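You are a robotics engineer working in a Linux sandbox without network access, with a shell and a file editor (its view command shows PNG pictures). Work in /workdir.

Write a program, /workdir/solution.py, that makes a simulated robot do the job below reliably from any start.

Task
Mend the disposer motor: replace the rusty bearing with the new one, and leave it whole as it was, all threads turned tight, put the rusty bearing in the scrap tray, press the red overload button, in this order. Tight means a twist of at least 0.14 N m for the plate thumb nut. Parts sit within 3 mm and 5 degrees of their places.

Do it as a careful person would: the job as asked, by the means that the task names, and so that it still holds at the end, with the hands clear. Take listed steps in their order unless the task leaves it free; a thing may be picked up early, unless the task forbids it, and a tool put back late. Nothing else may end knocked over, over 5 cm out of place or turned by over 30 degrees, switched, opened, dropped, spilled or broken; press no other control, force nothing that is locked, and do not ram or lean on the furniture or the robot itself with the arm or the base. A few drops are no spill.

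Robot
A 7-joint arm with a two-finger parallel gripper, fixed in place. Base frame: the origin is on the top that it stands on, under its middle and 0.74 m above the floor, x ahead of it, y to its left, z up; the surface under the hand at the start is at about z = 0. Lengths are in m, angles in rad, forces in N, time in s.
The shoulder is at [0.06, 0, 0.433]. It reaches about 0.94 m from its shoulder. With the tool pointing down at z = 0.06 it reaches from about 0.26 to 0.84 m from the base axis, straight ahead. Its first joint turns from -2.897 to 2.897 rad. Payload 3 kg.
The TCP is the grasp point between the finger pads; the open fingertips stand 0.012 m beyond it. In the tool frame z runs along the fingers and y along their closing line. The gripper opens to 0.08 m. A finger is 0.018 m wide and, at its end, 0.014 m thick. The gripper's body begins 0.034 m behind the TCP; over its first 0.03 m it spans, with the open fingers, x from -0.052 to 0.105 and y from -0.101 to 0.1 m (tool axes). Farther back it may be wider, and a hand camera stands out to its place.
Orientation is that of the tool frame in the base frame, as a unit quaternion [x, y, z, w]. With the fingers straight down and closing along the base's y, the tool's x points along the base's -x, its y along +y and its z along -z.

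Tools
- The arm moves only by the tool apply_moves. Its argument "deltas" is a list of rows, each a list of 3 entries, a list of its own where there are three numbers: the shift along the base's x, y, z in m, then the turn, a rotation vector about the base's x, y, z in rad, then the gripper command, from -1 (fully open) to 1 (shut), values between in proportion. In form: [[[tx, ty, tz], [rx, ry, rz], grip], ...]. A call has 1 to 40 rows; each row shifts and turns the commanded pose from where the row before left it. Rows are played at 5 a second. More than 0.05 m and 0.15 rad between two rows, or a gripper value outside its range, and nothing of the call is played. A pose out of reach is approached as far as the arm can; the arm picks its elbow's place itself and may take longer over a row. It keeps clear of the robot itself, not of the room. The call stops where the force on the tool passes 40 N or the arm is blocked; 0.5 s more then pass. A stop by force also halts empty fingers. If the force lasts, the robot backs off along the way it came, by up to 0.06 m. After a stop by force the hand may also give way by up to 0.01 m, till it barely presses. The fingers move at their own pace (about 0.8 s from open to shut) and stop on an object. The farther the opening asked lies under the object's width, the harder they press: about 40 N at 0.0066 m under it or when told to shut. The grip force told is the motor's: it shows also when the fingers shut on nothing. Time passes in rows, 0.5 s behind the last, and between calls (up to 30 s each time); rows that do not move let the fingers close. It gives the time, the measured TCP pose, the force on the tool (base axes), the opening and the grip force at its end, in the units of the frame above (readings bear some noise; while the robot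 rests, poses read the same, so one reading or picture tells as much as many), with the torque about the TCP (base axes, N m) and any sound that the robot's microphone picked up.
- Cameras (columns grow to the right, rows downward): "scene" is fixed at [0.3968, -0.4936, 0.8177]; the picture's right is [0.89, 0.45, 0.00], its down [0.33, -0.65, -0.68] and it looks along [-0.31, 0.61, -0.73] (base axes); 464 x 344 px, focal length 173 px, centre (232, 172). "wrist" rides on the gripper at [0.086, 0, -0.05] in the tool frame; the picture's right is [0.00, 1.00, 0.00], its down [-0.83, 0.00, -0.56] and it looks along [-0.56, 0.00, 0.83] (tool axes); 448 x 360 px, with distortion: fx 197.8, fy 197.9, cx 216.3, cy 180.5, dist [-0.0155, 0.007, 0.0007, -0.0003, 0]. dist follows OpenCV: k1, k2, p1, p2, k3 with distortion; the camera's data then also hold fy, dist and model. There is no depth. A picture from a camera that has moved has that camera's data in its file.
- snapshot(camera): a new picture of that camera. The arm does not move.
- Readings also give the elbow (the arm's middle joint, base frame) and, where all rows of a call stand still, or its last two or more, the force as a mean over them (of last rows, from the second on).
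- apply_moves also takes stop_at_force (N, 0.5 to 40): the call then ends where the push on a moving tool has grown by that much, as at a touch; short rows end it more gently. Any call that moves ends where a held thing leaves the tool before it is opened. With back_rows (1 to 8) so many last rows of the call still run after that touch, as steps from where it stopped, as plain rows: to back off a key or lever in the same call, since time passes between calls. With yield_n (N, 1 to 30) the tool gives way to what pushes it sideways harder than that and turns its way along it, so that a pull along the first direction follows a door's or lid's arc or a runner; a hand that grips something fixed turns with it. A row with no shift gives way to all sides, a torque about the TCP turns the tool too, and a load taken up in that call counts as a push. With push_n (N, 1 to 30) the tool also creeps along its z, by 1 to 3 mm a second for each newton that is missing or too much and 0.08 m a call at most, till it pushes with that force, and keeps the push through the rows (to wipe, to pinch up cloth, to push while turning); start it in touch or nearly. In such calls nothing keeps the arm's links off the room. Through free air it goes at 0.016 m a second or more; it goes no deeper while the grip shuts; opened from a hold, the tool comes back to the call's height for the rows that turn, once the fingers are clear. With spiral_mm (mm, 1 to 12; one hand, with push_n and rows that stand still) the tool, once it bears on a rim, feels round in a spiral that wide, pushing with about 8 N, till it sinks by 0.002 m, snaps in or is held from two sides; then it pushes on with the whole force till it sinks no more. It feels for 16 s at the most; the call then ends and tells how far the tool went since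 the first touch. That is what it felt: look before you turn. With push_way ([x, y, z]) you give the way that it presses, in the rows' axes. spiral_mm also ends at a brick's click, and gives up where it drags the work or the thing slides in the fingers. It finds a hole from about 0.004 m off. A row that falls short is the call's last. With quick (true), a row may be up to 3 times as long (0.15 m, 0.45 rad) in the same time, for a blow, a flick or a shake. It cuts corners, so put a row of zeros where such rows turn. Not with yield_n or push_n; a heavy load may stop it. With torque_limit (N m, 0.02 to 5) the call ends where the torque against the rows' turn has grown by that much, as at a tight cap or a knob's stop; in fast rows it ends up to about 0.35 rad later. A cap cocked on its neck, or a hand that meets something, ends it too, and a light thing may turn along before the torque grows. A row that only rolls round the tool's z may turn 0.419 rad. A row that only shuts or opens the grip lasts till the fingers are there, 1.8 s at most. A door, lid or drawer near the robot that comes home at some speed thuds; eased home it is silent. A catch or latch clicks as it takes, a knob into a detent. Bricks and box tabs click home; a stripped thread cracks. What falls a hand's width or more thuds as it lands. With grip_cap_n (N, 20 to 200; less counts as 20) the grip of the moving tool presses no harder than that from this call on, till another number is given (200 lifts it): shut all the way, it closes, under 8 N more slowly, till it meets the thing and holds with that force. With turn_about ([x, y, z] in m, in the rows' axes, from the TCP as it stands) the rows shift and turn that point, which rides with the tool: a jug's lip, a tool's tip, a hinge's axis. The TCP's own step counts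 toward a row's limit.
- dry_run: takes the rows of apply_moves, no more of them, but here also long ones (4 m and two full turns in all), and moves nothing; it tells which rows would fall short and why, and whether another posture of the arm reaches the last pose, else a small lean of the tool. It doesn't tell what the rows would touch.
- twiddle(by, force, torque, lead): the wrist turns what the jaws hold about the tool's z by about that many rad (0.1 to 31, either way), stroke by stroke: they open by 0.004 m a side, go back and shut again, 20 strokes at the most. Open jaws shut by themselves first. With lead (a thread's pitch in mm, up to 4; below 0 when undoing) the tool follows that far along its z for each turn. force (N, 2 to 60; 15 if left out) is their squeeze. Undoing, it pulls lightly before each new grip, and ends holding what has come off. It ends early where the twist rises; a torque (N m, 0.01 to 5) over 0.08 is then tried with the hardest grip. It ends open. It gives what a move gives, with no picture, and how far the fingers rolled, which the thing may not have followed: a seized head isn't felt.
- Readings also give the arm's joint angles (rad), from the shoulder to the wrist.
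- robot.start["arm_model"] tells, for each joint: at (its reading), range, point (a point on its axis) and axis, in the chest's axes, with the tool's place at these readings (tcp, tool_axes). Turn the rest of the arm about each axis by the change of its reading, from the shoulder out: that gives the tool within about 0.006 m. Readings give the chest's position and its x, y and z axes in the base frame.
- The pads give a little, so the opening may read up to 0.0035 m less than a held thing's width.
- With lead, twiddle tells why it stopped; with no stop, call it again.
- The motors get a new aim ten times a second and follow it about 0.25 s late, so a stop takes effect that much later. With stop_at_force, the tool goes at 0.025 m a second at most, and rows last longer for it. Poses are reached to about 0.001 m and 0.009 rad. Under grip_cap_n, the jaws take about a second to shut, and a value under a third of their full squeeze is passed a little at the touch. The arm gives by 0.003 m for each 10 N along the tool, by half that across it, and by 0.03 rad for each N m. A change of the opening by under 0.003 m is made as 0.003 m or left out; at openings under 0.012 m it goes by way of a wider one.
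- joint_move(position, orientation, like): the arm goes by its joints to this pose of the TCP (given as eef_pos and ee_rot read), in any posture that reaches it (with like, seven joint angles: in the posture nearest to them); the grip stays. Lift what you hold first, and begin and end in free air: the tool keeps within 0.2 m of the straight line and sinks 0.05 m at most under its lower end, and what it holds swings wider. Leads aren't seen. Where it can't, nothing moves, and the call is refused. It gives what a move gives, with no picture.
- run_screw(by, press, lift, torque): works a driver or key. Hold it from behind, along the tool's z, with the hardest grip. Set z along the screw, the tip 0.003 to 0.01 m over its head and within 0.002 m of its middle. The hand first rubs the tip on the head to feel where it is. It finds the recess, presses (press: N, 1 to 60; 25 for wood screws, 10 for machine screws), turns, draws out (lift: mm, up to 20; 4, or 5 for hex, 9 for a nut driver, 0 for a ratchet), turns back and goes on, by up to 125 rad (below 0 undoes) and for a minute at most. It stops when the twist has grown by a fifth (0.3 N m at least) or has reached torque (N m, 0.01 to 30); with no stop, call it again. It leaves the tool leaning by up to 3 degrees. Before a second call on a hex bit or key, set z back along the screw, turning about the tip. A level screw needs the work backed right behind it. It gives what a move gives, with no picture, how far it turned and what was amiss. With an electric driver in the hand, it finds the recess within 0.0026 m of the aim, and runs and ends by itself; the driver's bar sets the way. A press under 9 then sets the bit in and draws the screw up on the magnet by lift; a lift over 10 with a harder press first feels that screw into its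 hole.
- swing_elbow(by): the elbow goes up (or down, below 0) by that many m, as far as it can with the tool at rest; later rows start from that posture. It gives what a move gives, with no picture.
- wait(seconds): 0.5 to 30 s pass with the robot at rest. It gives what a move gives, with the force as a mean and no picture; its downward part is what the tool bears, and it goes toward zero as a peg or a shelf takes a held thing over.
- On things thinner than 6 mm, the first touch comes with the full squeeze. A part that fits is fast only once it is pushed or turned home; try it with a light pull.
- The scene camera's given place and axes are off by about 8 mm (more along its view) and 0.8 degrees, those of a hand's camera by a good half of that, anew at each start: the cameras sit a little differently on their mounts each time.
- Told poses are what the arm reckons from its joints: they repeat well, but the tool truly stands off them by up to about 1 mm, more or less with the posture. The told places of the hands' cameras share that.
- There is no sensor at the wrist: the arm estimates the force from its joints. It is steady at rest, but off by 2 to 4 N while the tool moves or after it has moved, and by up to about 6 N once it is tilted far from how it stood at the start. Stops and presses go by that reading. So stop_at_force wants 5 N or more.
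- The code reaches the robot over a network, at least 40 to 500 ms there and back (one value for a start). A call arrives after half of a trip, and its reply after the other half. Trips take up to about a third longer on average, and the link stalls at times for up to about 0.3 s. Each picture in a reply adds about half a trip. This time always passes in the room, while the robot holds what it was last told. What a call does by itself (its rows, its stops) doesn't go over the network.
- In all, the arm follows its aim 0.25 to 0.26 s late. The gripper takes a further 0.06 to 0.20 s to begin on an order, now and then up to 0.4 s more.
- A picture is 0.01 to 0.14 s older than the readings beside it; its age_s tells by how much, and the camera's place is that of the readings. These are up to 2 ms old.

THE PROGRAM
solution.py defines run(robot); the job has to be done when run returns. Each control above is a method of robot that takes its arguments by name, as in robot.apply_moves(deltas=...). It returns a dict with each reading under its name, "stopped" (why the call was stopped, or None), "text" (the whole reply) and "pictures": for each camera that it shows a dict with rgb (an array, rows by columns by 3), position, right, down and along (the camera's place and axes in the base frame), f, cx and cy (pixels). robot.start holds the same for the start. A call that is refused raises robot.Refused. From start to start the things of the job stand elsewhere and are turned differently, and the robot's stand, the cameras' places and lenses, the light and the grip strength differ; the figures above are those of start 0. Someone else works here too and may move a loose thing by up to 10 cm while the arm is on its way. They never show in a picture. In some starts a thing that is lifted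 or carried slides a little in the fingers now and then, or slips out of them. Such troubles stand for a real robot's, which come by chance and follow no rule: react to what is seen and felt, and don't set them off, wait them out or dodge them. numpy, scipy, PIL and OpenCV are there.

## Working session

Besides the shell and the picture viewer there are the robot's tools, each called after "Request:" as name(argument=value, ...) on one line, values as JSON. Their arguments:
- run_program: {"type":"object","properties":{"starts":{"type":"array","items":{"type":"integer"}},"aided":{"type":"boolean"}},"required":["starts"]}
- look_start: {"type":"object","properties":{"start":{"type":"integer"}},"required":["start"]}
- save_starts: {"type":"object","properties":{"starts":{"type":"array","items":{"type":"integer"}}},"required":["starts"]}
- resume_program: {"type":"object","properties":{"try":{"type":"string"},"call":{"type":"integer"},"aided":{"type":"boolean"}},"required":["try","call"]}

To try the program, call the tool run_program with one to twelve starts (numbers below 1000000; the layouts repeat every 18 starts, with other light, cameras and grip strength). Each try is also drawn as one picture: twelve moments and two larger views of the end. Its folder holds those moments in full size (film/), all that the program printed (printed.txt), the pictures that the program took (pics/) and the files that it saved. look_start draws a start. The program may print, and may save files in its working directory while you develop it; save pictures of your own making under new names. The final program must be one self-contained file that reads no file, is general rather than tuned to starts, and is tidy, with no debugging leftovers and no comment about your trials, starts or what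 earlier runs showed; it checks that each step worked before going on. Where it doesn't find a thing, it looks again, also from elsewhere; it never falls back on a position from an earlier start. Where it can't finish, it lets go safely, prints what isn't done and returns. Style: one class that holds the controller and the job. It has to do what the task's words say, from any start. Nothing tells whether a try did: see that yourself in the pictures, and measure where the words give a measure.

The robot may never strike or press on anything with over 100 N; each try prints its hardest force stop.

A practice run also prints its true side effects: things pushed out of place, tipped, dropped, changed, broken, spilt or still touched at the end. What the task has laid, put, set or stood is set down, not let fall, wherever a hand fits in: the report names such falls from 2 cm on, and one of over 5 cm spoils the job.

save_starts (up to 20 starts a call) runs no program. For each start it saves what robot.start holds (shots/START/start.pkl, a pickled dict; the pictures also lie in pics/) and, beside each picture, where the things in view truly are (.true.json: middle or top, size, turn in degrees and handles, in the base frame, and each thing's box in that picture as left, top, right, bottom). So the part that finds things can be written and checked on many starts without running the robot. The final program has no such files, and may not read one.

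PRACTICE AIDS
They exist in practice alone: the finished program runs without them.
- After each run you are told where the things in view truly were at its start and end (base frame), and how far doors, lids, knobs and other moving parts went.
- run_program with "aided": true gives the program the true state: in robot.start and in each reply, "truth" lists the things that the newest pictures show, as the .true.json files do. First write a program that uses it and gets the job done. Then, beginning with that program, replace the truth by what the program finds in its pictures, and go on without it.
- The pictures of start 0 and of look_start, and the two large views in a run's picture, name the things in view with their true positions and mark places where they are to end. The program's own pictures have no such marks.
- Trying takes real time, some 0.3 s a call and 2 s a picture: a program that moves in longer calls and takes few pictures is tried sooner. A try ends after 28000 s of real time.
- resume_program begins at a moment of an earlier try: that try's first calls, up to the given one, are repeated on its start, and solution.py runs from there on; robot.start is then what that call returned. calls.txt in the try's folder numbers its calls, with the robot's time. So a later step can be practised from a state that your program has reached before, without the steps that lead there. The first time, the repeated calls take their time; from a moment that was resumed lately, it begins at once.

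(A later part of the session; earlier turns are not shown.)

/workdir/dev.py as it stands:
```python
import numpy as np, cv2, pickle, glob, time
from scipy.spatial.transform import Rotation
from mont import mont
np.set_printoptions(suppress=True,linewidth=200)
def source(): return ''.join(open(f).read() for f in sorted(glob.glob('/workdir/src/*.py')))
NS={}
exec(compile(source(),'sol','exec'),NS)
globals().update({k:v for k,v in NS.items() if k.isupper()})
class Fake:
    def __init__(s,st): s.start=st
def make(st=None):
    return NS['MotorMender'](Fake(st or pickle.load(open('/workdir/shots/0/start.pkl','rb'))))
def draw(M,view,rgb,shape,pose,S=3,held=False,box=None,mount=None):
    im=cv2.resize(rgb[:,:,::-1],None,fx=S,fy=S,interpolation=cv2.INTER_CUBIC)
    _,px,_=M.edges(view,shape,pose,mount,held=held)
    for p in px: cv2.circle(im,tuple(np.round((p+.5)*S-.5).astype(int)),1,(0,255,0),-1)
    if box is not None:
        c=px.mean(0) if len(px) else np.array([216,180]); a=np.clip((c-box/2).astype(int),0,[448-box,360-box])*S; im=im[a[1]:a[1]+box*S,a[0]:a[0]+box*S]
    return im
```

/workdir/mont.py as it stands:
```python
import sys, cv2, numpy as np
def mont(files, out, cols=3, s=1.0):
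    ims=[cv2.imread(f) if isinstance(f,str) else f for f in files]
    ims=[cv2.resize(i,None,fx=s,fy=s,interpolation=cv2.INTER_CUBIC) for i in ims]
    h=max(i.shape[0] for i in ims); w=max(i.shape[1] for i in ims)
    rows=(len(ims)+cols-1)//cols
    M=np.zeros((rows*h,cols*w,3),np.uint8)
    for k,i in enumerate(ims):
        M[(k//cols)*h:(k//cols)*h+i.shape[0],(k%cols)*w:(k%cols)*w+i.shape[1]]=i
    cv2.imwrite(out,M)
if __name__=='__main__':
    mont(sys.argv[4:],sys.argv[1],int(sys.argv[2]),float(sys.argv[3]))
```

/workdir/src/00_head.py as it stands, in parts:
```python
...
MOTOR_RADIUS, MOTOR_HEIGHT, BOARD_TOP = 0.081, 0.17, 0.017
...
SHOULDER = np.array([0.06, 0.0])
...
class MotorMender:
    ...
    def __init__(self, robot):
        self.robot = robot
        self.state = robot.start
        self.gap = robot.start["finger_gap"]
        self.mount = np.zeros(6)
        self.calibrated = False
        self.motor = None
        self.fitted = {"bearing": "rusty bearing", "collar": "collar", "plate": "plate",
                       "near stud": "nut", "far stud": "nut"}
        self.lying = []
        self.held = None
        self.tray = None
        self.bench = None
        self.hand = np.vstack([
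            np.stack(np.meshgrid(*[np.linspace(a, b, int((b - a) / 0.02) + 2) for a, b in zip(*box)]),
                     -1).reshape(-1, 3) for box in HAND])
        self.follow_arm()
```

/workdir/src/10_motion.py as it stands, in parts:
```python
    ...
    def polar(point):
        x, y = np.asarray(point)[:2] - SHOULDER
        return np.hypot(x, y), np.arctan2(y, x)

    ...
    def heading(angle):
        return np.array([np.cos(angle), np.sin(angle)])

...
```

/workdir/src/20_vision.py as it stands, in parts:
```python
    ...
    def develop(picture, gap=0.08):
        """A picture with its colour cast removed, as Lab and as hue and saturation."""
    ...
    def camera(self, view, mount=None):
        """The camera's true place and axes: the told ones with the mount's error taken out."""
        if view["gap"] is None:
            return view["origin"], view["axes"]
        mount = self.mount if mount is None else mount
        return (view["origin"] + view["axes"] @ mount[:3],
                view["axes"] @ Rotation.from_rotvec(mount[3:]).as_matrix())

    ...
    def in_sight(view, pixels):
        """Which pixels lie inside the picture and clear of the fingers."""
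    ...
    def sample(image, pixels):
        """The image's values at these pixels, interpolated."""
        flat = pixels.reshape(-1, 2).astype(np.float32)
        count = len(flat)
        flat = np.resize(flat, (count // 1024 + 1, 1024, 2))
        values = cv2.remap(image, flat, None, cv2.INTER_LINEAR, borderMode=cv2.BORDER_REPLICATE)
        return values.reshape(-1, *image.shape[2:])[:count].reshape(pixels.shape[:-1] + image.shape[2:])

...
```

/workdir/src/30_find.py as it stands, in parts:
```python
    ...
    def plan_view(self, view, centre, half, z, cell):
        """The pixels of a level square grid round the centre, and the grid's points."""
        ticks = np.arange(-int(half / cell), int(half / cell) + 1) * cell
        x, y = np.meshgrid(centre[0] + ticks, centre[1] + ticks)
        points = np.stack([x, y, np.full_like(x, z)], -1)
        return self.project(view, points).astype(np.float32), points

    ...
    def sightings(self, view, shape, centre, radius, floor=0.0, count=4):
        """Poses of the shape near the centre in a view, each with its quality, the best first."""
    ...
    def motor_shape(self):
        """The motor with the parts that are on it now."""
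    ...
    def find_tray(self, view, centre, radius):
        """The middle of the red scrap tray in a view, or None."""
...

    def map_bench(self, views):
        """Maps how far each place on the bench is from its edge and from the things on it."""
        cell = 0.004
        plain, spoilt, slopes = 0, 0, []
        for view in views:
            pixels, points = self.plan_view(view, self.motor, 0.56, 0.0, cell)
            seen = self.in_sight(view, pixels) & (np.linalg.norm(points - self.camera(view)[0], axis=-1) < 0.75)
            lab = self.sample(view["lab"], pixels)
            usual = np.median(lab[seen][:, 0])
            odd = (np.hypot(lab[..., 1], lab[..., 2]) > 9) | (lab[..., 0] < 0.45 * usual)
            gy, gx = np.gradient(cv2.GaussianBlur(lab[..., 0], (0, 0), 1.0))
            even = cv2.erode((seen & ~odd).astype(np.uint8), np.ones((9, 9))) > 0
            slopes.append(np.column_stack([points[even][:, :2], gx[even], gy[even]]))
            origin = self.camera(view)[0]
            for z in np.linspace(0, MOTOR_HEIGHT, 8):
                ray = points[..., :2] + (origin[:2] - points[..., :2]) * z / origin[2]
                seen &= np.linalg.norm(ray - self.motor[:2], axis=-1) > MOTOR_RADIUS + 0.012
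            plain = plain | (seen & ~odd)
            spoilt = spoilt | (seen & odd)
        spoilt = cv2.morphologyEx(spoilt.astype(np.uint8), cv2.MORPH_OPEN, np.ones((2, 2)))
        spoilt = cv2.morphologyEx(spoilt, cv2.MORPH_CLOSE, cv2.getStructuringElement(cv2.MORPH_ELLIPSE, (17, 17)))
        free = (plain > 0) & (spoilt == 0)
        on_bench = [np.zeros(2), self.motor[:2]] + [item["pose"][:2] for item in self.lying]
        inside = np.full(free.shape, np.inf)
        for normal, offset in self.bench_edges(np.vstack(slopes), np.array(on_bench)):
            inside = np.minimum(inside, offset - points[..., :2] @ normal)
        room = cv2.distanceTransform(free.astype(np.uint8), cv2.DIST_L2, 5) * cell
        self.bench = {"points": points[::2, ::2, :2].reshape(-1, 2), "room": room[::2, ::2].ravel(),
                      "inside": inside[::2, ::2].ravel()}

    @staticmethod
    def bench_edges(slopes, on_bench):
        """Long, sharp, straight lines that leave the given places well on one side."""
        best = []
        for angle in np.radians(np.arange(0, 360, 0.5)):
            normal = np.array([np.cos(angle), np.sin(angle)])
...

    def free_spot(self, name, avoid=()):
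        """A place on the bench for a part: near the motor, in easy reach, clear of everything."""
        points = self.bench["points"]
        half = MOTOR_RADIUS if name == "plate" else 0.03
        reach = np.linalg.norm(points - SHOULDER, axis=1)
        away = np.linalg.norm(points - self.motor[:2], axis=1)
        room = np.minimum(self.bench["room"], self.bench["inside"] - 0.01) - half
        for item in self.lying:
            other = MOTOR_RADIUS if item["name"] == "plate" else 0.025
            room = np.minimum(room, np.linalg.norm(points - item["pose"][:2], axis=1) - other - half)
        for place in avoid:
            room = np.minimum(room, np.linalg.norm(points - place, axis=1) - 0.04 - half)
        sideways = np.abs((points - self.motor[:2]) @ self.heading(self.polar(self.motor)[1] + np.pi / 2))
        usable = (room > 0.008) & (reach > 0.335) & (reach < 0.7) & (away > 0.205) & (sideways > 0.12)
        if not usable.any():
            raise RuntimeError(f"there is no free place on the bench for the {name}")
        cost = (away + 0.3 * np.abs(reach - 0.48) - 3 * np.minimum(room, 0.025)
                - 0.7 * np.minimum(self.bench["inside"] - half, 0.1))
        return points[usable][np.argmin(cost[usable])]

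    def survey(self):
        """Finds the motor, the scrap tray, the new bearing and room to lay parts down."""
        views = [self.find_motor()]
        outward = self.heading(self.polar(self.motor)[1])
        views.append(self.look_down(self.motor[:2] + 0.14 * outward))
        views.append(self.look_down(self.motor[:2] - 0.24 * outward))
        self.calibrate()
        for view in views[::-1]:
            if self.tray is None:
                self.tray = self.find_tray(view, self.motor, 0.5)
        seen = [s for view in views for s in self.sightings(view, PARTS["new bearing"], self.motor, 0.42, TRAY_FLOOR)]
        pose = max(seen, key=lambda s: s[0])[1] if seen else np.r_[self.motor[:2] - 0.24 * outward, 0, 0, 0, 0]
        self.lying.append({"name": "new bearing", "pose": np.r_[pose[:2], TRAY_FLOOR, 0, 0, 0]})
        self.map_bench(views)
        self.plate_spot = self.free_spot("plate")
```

```bash
cd /workdir && cat lib_x.py | head -150; cat x1.py; ls runs/010_start18 runs/010_start18/pics; cat t2.py; ls runs/005_start3/pics runs/006_start3/pics runs/008_start3/pics runs/009_start3/pics
```

```text
import numpy as np, pickle
from scipy.spatial.transform import Rotation as R
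D=np.diag([-1.,1,-1])
def ori(yaw,pitch=0): return (R.from_euler('z',yaw)*R.from_euler('y',pitch)).as_matrix()@D
class X:
    def __init__(s,robot):
        s.robot=robot; s.r=robot.start; s.g=-1; s.truth=s.r.get('truth'); s.log=open('log.txt','w')
    def take(s,r,tag=''):
        s.r=r
        if r.get('truth'): s.truth=r['truth']
        keep=[l for l in r['text'].split('\n') if not l.startswith(('chest','elbow','joint'))]
        print(tag,' | '.join(keep),file=s.log,flush=True)
        return r
    def p(s): return np.array(s.r['eef_pos'])
    def yaw(s):
        Rm=R.from_quat(s.r['ee_rot']).as_matrix(); y=np.arctan2(-Rm[0,1],Rm[1,1])
        p=s.p(); est=np.arctan2(p[1],p[0]-.06)-s.r['joint angles'][6]
        return y+2*np.pi*np.round((est-y)/2/np.pi)
    def goto(s,p,yaw=None,g=None,step=0.04,pitch=0,**k):
        if g is not None: s.g=g
        p0=s.p();R0=R.from_quat(s.r['ee_rot']); y0=s.yaw()
        if yaw is None: yaw=y0
        d=np.array(p)-p0
        T0=R.from_euler('z',-y0)*R0; T1=R.from_matrix(ori(0,pitch)); tv=(T1*T0.inv()).as_rotvec()
        n=int(max(1,np.ceil(np.linalg.norm(d)/step),np.ceil(np.hypot(np.linalg.norm(tv),yaw-y0)/0.14)))
        Rs=[R.from_euler('z',y0+(yaw-y0)*i/n)*R.from_rotvec(tv*i/n)*T0 for i in range(n+1)]
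        rows=[[list(d/n),list((Rs[i+1]*Rs[i].inv()).as_rotvec()),s.g] for i in range(n)]+[[[0,0,0],[0,0,0],s.g]]
        for i in range(0,len(rows),40):
            r=s.take(s.robot.apply_moves(deltas=rows[i:i+40],**k),'goto %s'%np.round(p,4))
        return r
    def rel(s,d,n=1,**k):
        return s.take(s.robot.apply_moves(deltas=[[list(np.array(d)/n),[0,0,0],s.g]]*n,**k),'rel %s'%np.round(d,4))
    def grip(s,g,n=3,**k):
        s.g=g
        return s.take(s.robot.apply_moves(deltas=[[[0,0,0],[0,0,0],g]]*n,**k),'grip')
    def snap(s,cam='wrist'):
        r=s.robot.snapshot(camera=cam)
        if r.get('truth'):
            s.truth=r['truth']
            for t in s.truth:
                if 'leaflet' not in t['name'] and 'shirt' not in t['name']: print('    T',{k:v for k,v in t.items() if k!='box'},file=s.log,flush=True)
        return r
    def look(s,target,yaw,pitch,dist):
        Rm=ori(yaw,pitch)
        al=Rm@np.array([-.56,0,.83]); c=np.array(target)-al*dist
        s.goto(c-Rm@np.array([.086,0,-.05]),yaw,pitch=pitch)
        return s.snap()
def G(gap): return 1-2*gap/0.08
def fine(x,p,tol=0.0002,n=4):
    for i in range(n):
        e=np.array(p)-x.p()
        if np.linalg.norm(e)<tol: break
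        x.rel(e,1)
def run(robot):
    x=X(robot)
    T={t['name']:t for t in robot.start['truth']}
    m=np.array(T['jammed disposer motor']['centre'][:2]); az=np.arctan2(m[1],m[0]-.06)
    u=np.array([np.cos(az),np.sin(az)]); v=np.array([-u[1],u[0]])
    shots=[]
    def keep(tag):
        r=robot.snapshot(camera='wrist'); shots.append((tag,dict(x.r,pictures=None),r))
    x.goto([*x.p()[:2],0.40])
    x.goto([*m,0.37],az)
    x.goto([*(m+0.02*u),0.37],az,pitch=0.55); keep('top')
    x.goto([*(m+0.02*u-0.16*v),0.37],az,pitch=0.55); keep('top2')
    for dy,z in [(-1.4,0.25),(0,0.22),(1.5,0.26),(3.0,0.22)]:
        x.goto([*m,z],az+dy); keep('cal')
    x.goto([*m,0.30],az+3.0); keep('back')
    pickle.dump((robot.start,shots),open('shots.pkl','wb'))
runs/010_start18:
calls.txt
film
film.png
log.txt
pics
printed.txt
shots.pkl
solution.py

runs/010_start18/pics:
000_scene.json
000_scene.png
000_wrist.json
000_wrist.png
005_wrist.json
005_wrist.png
007_wrist.json
007_wrist.png
010_wrist.json
010_wrist.png
012_wrist.json
012_wrist.png
015_wrist.json
015_wrist.png
017_wrist.json
017_wrist.png
020_wrist.json
020_wrist.png
from dev import *
import json
T=json.load(open('truth18.json'))
M=make(); print(M.attitude(0.3,0.2).as_matrix().round(3), (Rotation.from_euler('z',.3)*Rotation.from_euler('y',.2)).as_matrix()@np.diag([-1,1,-1]))
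for s in range(18):
    st=pickle.load(open(f'shots/{s}/start.pkl','rb')); M=make(st); t=T[str(s)]['jammed disposer motor']; o=[]
    t0=time.time()
    for cam,g in (('wrist',.08),('scene',None)):
        v=M.develop(st['pictures'][cam],g)
        o.append([(round(q,2),((p[:2]-t[:2])*1000).round().tolist(),round(np.degrees(p[3])-t[3])) for q,p in M.sightings(v,M.motor_shape(),SHOULDER,.72,count=6)])
    print(s,*o,round(time.time()-t0,1))
runs/005_start3/pics:
000_scene.json
000_scene.png
000_wrist.json
000_wrist.png
016_wrist.json
016_wrist.png
019_wrist.json
019_wrist.png
034_wrist.json
034_wrist.png
037_wrist.json
037_wrist.png
041_wrist.json
041_wrist.png
045_wrist.json
045_wrist.png
048_wrist.json
048_wrist.png
053_wrist.json
053_wrist.png
056_wrist.json
056_wrist.png
059_wrist.json
059_wrist.png
061_wrist.json
061_wrist.png
063_wrist.json
063_wrist.png
065_wrist.json
065_wrist.png

runs/006_start3/pics:
066_wrist.json
066_wrist.png
071_wrist.json
071_wrist.png
074_wrist.json
074_wrist.png
079_wrist.json
079_wrist.png
082_wrist.json
082_wrist.png
085_wrist.json
085_wrist.png
089_wrist.json
089_wrist.png
095_wrist.json
095_wrist.png
100_wrist.json
100_wrist.png
103_wrist.json
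103_wrist.png
115_wrist.json
115_wrist.png
117_wrist.json
117_wrist.png
120_wrist.json
120_wrist.png
122_wrist.json
122_wrist.png
124_wrist.json
124_wrist.png
126_wrist.json
126_wrist.png

runs/008_start3/pics:
067_wrist.json
067_wrist.png
072_wrist.json
072_wrist.png
117_wrist.json
117_wrist.png
119_wrist.json
119_wrist.png
158_wrist.json
158_wrist.png
160_wrist.json
160_wrist.png
162_wrist.json
162_wrist.png

runs/009_start3/pics:
067_wrist.json
067_wrist.png
071_wrist.json
071_wrist.png
074_wrist.json
074_wrist.png
088_wrist.json
088_wrist.png
091_wrist.json
091_wrist.png
095_wrist.json
095_wrist.png
099_wrist.json
099_wrist.png
119_wrist.json
119_wrist.png
122_wrist.json
122_wrist.png
125_wrist.json
125_wrist.png
128_wrist.json
128_wrist.png
130_wrist.json
130_wrist.png
```

View /workdir/start0/pics/000_scene.png

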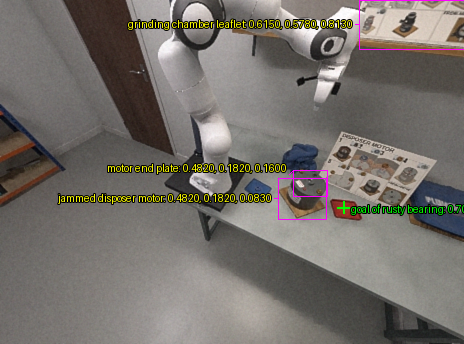

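```bash
cd /workdir && cat > t3.py <<'EOF'
from dev import *
import json,sys
T=json.load(open('truth18.json'))
ims=[]
for d in sorted(glob.glob('runs/010_start*')):
    s=int(d.split('start')[1]); st,shots=pickle.load(open(d+'/shots.pkl','rb')); M=make(st)
    tr={}
    for t in st['truth']+[t for _,_,sn in shots for t in sn['truth']]: tr.setdefault(t['name'],t)
    views=[(tag,M.develop(sn['pictures']['wrist'],.08),sn['pictures']['wrist']['rgb']) for tag,r,sn in shots]
    m=tr['jammed disposer motor']
    t0=time.time()
    seen=M.sightings(views[0][1],M.motor_shape(),np.array(m['centre'][:2])+.03,0.15)
    M.motor=seen[0][1]*(1,1,0,1,0,0)
    tray=[M.find_tray(v,M.motor,.5) for tag,v,_ in views[:2]]
    tt=np.array(tr['scrap tray']['centre'][:2]) if 'scrap tray' in tr else None
    nb=np.array(tr['new bearing']['centre'][:2])
    sb=[[(round(q,2),((p[:2]-nb)*1000).round().tolist()) for q,p in M.sightings(v,PARTS['new bearing'],M.motor,.42,TRAY_FLOOR)] for tag,v,_ in (views[0],views[1],views[-1])]
    M.lying=[{'name':'new bearing','pose':np.r_[nb,0.004,0,0,0]}]
    M.map_bench([views[0][1],views[1][1]])
    print(s,round(seen[0][0],2),((M.motor[:2]-m['centre'][:2])*1000).round(),[None if t is None else ((t-tt)*1000).round().tolist() for t in tray],sb,round(time.time()-t0,1))
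    # plan picture
    px,pts=M.plan_view(views[1][1],M.motor,.56,0,.002)
    im=(M.sample(views[1][2][:,:,::-1].copy(),px)*M.in_sight(views[1][1],px)[...,None]).astype(np.uint8)
    px0,_=M.plan_view(views[0][1],M.motor,.56,0,.002); ok=M.in_sight(views[0][1],px0)&~M.in_sight(views[1][1],px)
    im[ok]=M.sample(views[0][2][:,:,::-1].copy(),px0)[ok]
    def P(p): return tuple(np.round((np.array(p)-pts[0,0,:2])/.002).astype(int))
    b=M.bench
    for p,r,i in zip(b['points'],b['room'],b['inside']):
        if min(r,i)>0.03: cv2.circle(im,P(p),0,(0,255,0),-1)
    try:
        sp=M.free_spot('plate'); cv2.circle(im,P(sp),40,(0,0,255),2); M.lying.append({'name':'plate','pose':np.r_[sp,0,0,0,0]})
        for n in ('nut','nut','collar','rusty bearing','new bearing'):
            sp=M.free_spot(n); cv2.circle(im,P(sp),8,(255,0,255),2); M.lying.append({'name':n,'pose':np.r_[sp,0,0,0,0]})
    except RuntimeError as e: print(e)
    cv2.circle(im,P((.06,0)),5,(255,255,0),2)
    ims.append(cv2.flip(im,0))
for i,im in enumerate(ims): cv2.imwrite(f'v/b{i}.png',im)
mont([f'v/b{i}.png' for i in range(12)],'v/bench.png',4,0.8)
EOF
python3 t3.py
```

```text
18 0.74 [1. 5.] [[-1.0, 5.0], [1.0, -1.0]] [[], [(0.78, [1.0, 7.0])], [(0.44, [-1.0, -3.0])]] 1.6
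19 0.73 [ 4. -2.] [[1.0, -3.0], None] [[(0.8, [5.0, -1.0])], [(0.68, [7.0, -3.0])], []] 1.2
there is no free place on the bench for the plate
20 0.76 [ 1. -2.] [[2.0, -4.0], None] [[], [(0.67, [-1.0, -2.0])], [(0.49, [-3.0, 3.0])]] 1.5
22 0.73 [-2. -1.] [[-3.0, -1.0], [-3.0, -1.0]] [[(0.77, [-5.0, -2.0])], [(0.66, [-8.0, -2.0])], [(0.53, [4.0, 2.0])]] 1.5
there is no free place on the bench for the plate
23 0.8 [-1.  1.] [[-5.0, -0.0], [-3.0, -0.0]] [[], [(0.93, [-6.0, -1.0])], [(0.6, [3.0, 0.0])]] 1.6
24 0.79 [ 5. -3.] [None, [7.0, -5.0]] [[(0.89, [6.0, -2.0])], [(0.74, [7.0, -1.0]), (0.35, [-98.0, 289.0])], [(0.5, [-5.0, 5.0])]] 1.6
there is no free place on the bench for the plate
27 0.76 [ 1. -2.] [[1.0, -3.0], [-1.0, -3.0]] [[(0.8, [-1.0, -4.0])], [(0.68, [-2.0, -5.0])], [(0.57, [1.0, 4.0])]] 1.3
there is no free place on the bench for the plate
28 0.78 [-2.  2.] [[-2.0, -0.0], [6.0, -8.0]] [[(np.float32(0.57), [-4.0, 3.0])], [(0.64, [-3.0, 3.0])], []] 1.4
there is no free place on the bench for the plate
29 0.77 [-1. -4.] [[3.0, -3.0], [1.0, -1.0]] [[(0.87, [-5.0, -6.0])], [(0.66, [-7.0, -5.0])], [(0.55, [-2.0, 7.0])]] 1.2
32 0.82 [2. 1.] [[6.0, 2.0], [6.0, 4.0]] [[(0.96, [-2.0, 0.0])], [(0.88, [-3.0, 2.0])], [(0.6, [-3.0, 2.0])]] 1.0
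33 0.72 [ 4. -3.] [[10.0, 1.0], None] [[(0.61, [-1.0, -5.0])], [(0.43, [0.0, -3.0])], [(0.37, [-11.0, 2.0])]] 1.2
there is no free place on the bench for the new bearing
34 0.77 [1. 7.] [[0.0, 6.0], [2.0, 4.0]] [[(0.54, [2.0, 7.0])], [(0.58, [6.0, 8.0])], [(0.49, [-3.0, -9.0])]] 1.3
```

View /workdir/v/bench.png

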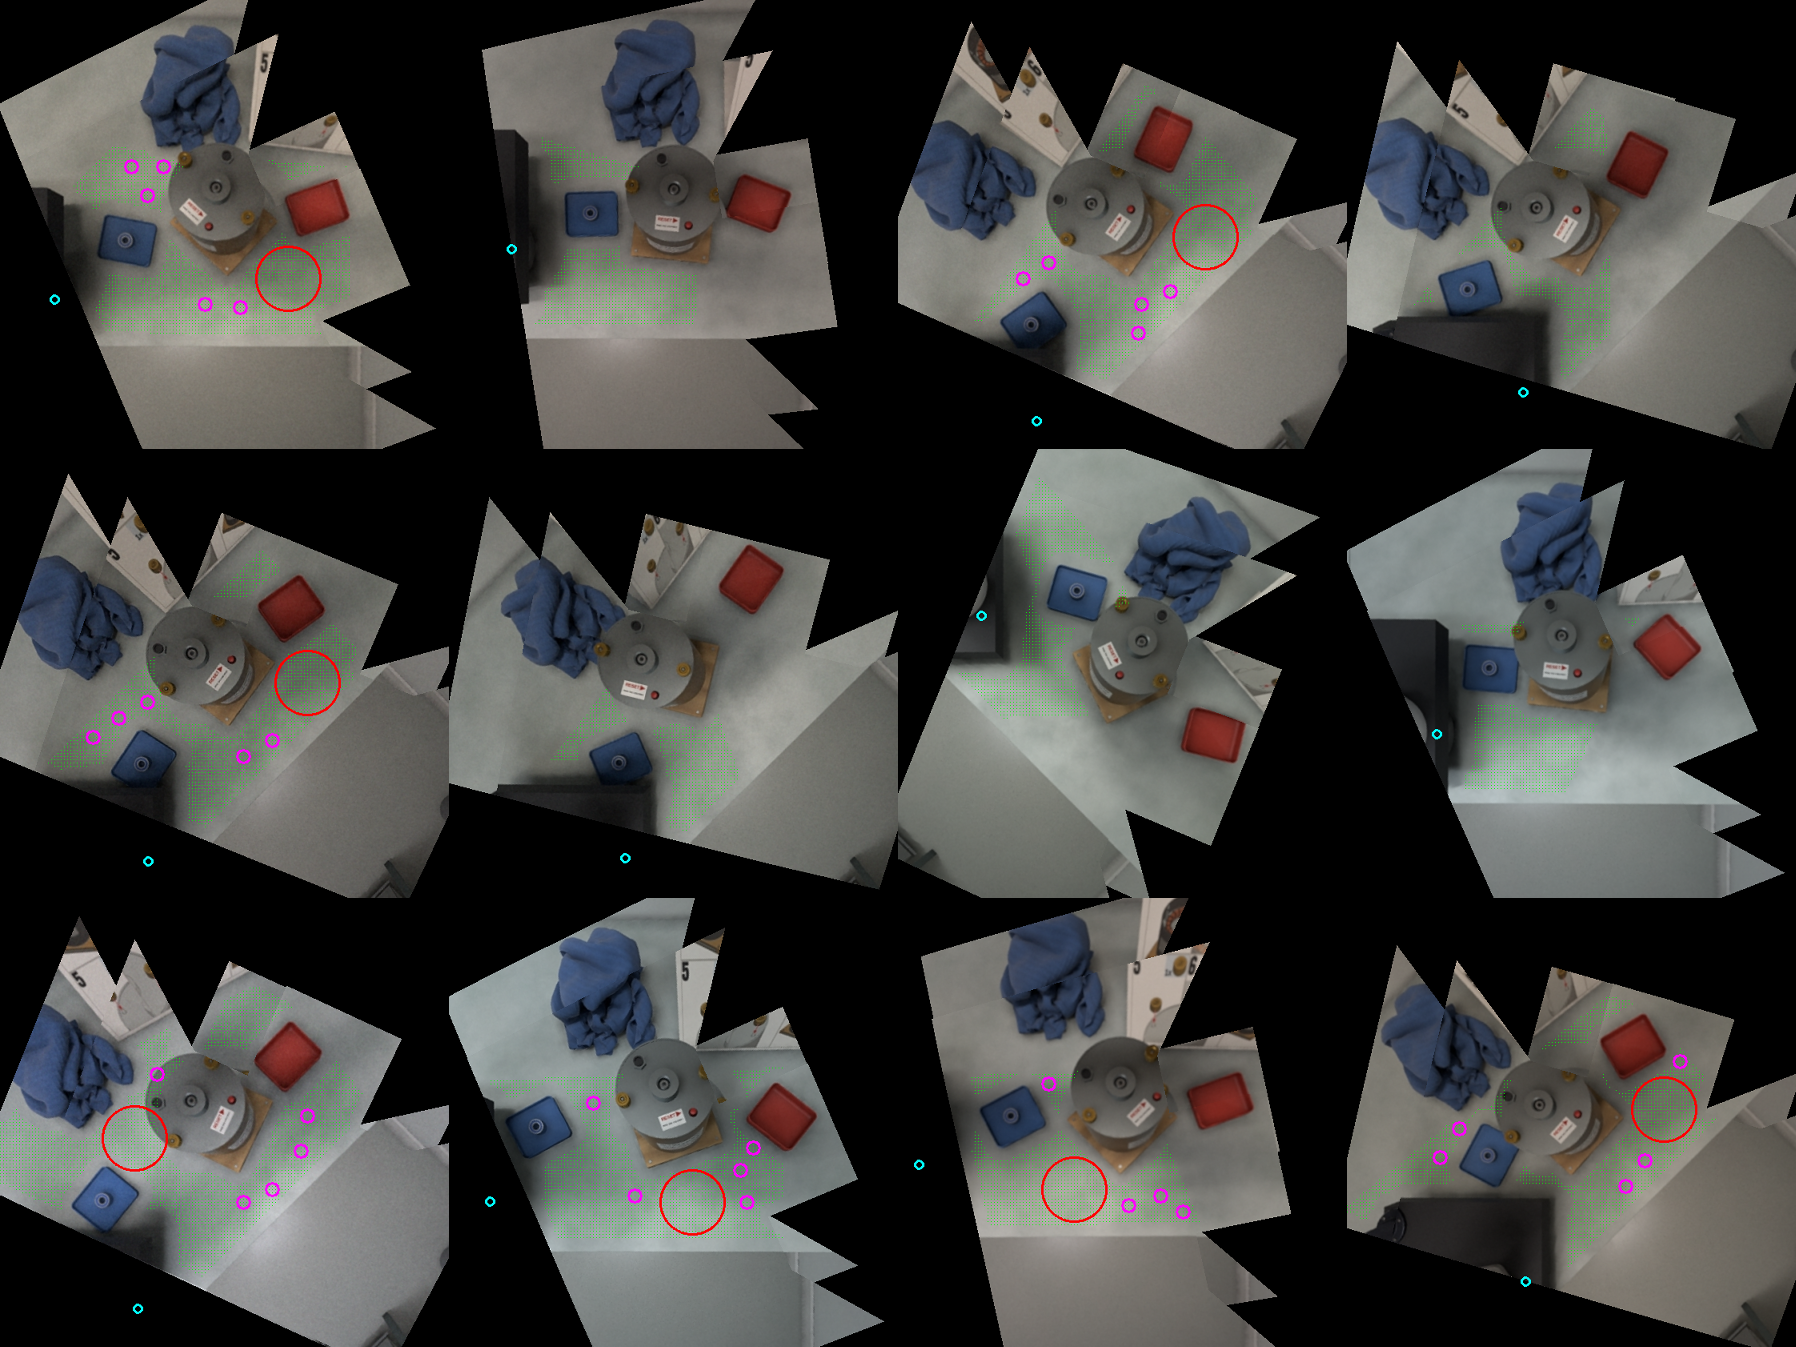

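```bash
cd /workdir && python3 - <<'EOF'
import re
s=open('src/30_find.py').read()
a=s.index('    def map_bench'); b=s.index('    @staticmethod\n    def bench_edges')
s=s[:a]+'''    def map_bench(self, views):
        """Maps how far each place on the bench is from its edge and from the things on it."""
        cell = 0.004
        plain, covered, slopes = 0, 0, []
        for view in views:
            pixels, points = self.plan_view(view, self.motor, 0.56, 0.0, cell)
            origin = self.camera(view)[0]
            seen = self.in_sight(view, pixels) & (np.linalg.norm(points - origin, axis=-1) < 0.75)
            for z in np.linspace(0, MOTOR_HEIGHT, 8):
                ray = points[..., :2] + (origin[:2] - points[..., :2]) * z / origin[2]
                seen &= np.linalg.norm(ray - self.motor[:2], axis=-1) > MOTOR_RADIUS + 0.012
            lab = self.sample(view["lab"], pixels)
            odd = (np.hypot(lab[..., 1], lab[..., 2]) > 9) | (lab[..., 0] < 0.45 * np.median(lab[seen][:, 0]))
            gy, gx = np.gradient(cv2.GaussianBlur(lab[..., 0], (0, 0), 1.0))
            even = cv2.erode((seen & ~odd).astype(np.uint8), np.ones((9, 9))) > 0
            slopes.append(np.column_stack([points[even][:, :2], gx[even], gy[even]]))
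            plain = plain | (seen & ~odd)
            covered = covered | (seen & odd)
        points = points[..., :2]
        covered = cv2.morphologyEx(covered.astype(np.uint8), cv2.MORPH_OPEN, np.ones((2, 2)))
        on_bench = [self.motor[:2]] + [item["pose"][:2] for item in self.lying] + [self.tray] * (self.tray is not None)
        inside = np.full(covered.shape, np.inf)
        for normal, offset in self.bench_edges(np.vstack(slopes), np.array(on_bench + [np.zeros(2)])):
            inside = np.minimum(inside, offset - points @ normal)
        unknown = cv2.morphologyEx(covered, cv2.MORPH_OPEN, np.ones((4, 4))) * (inside > 0)
        for place, size in zip(on_bench, (0.16, 0.11, 0.11)):
            unknown[np.linalg.norm(points - place, axis=-1) < size] = 0
        covered = cv2.morphologyEx(covered, cv2.MORPH_CLOSE, cv2.getStructuringElement(cv2.MORPH_ELLIPSE, (17, 17)))
        room, elbow_room = (cv2.distanceTransform(free.astype(np.uint8), cv2.DIST_L2, 5) * cell
                            for free in ((plain > 0) & (covered == 0), unknown == 0))
        kept = np.s_[::2, ::2]
        self.bench = {"points": points[kept].reshape(-1, 2), "room": room[kept].ravel(),
                      "elbow room": elbow_room[kept].ravel(), "inside": inside[kept].ravel()}

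'''+s[b:]
a=s.index('    def free_spot'); b=s.index('    def survey')
s=s[:a]+'''    def free_spot(self, name):
        """A place on the bench for a part: near the motor, in easy reach, clear of everything."""
        points = self.bench["points"]
        half = MOTOR_RADIUS if name == "plate" else 0.025
        reach = np.linalg.norm(points - SHOULDER, axis=1)
        away = np.linalg.norm(points - self.motor[:2], axis=1)
        room = np.minimum(self.bench["room"], self.bench["inside"] - 0.005) - half
        taken = [(item["pose"][:2], item["name"]) for item in self.lying]
        if name != "plate" and self.plate_spot is not None:
            taken.append((self.plate_spot, "plate"))
        for place, other in taken:
            size = MOTOR_RADIUS if other == "plate" else 0.025
            room = np.minimum(room, np.linalg.norm(points - place, axis=1) - size - half)
        sideways = np.abs((points - self.motor[:2]) @ self.heading(self.polar(self.motor)[1] + np.pi / 2))
        usable = (room > 0.006) & (reach > 0.3) & (reach < 0.72) & (away > 0.19) & (self.bench["elbow room"] > 0.11)
        if not usable.any():
            raise RuntimeError(f"there is no free place on the bench for the {name}")
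        cost = (np.abs(away - 0.215) + 0.3 * np.abs(reach - 0.5) + 3 * np.maximum(0.34 - reach, 0)
                - 3 * np.minimum(room, 0.02) - 0.7 * np.minimum(self.bench["inside"] - half, 0.07)
                - np.minimum(self.bench["elbow room"], 0.2) - 2 * np.minimum(sideways, 0.14))
        return points[usable][np.argmin(cost[usable])]

'''+s[b:]
open('src/30_find.py','w').write(s)
s=open('src/00_head.py').read()
s=s.replace("        self.bench = None\n","        self.bench = None\n        self.plate_spot = None\n")
open('src/00_head.py','w').write(s)
s=open('t3.py').read()
s=s.replace("    M.map_bench(","    M.tray=tt\n    M.map_bench(").replace("if min(r,i)>0.03:","if min(r,i)>0.03 and e>.11:").replace("for p,r,i in zip(b['points'],b['room'],b['inside'])","for p,r,i,e in zip(b['points'],b['room'],b['inside'],b['elbow room'])")
open('t3.py','w').write(s)
EOF
python3 t3.py | grep -v '^[0-9]'
```

```text
(no output)
```

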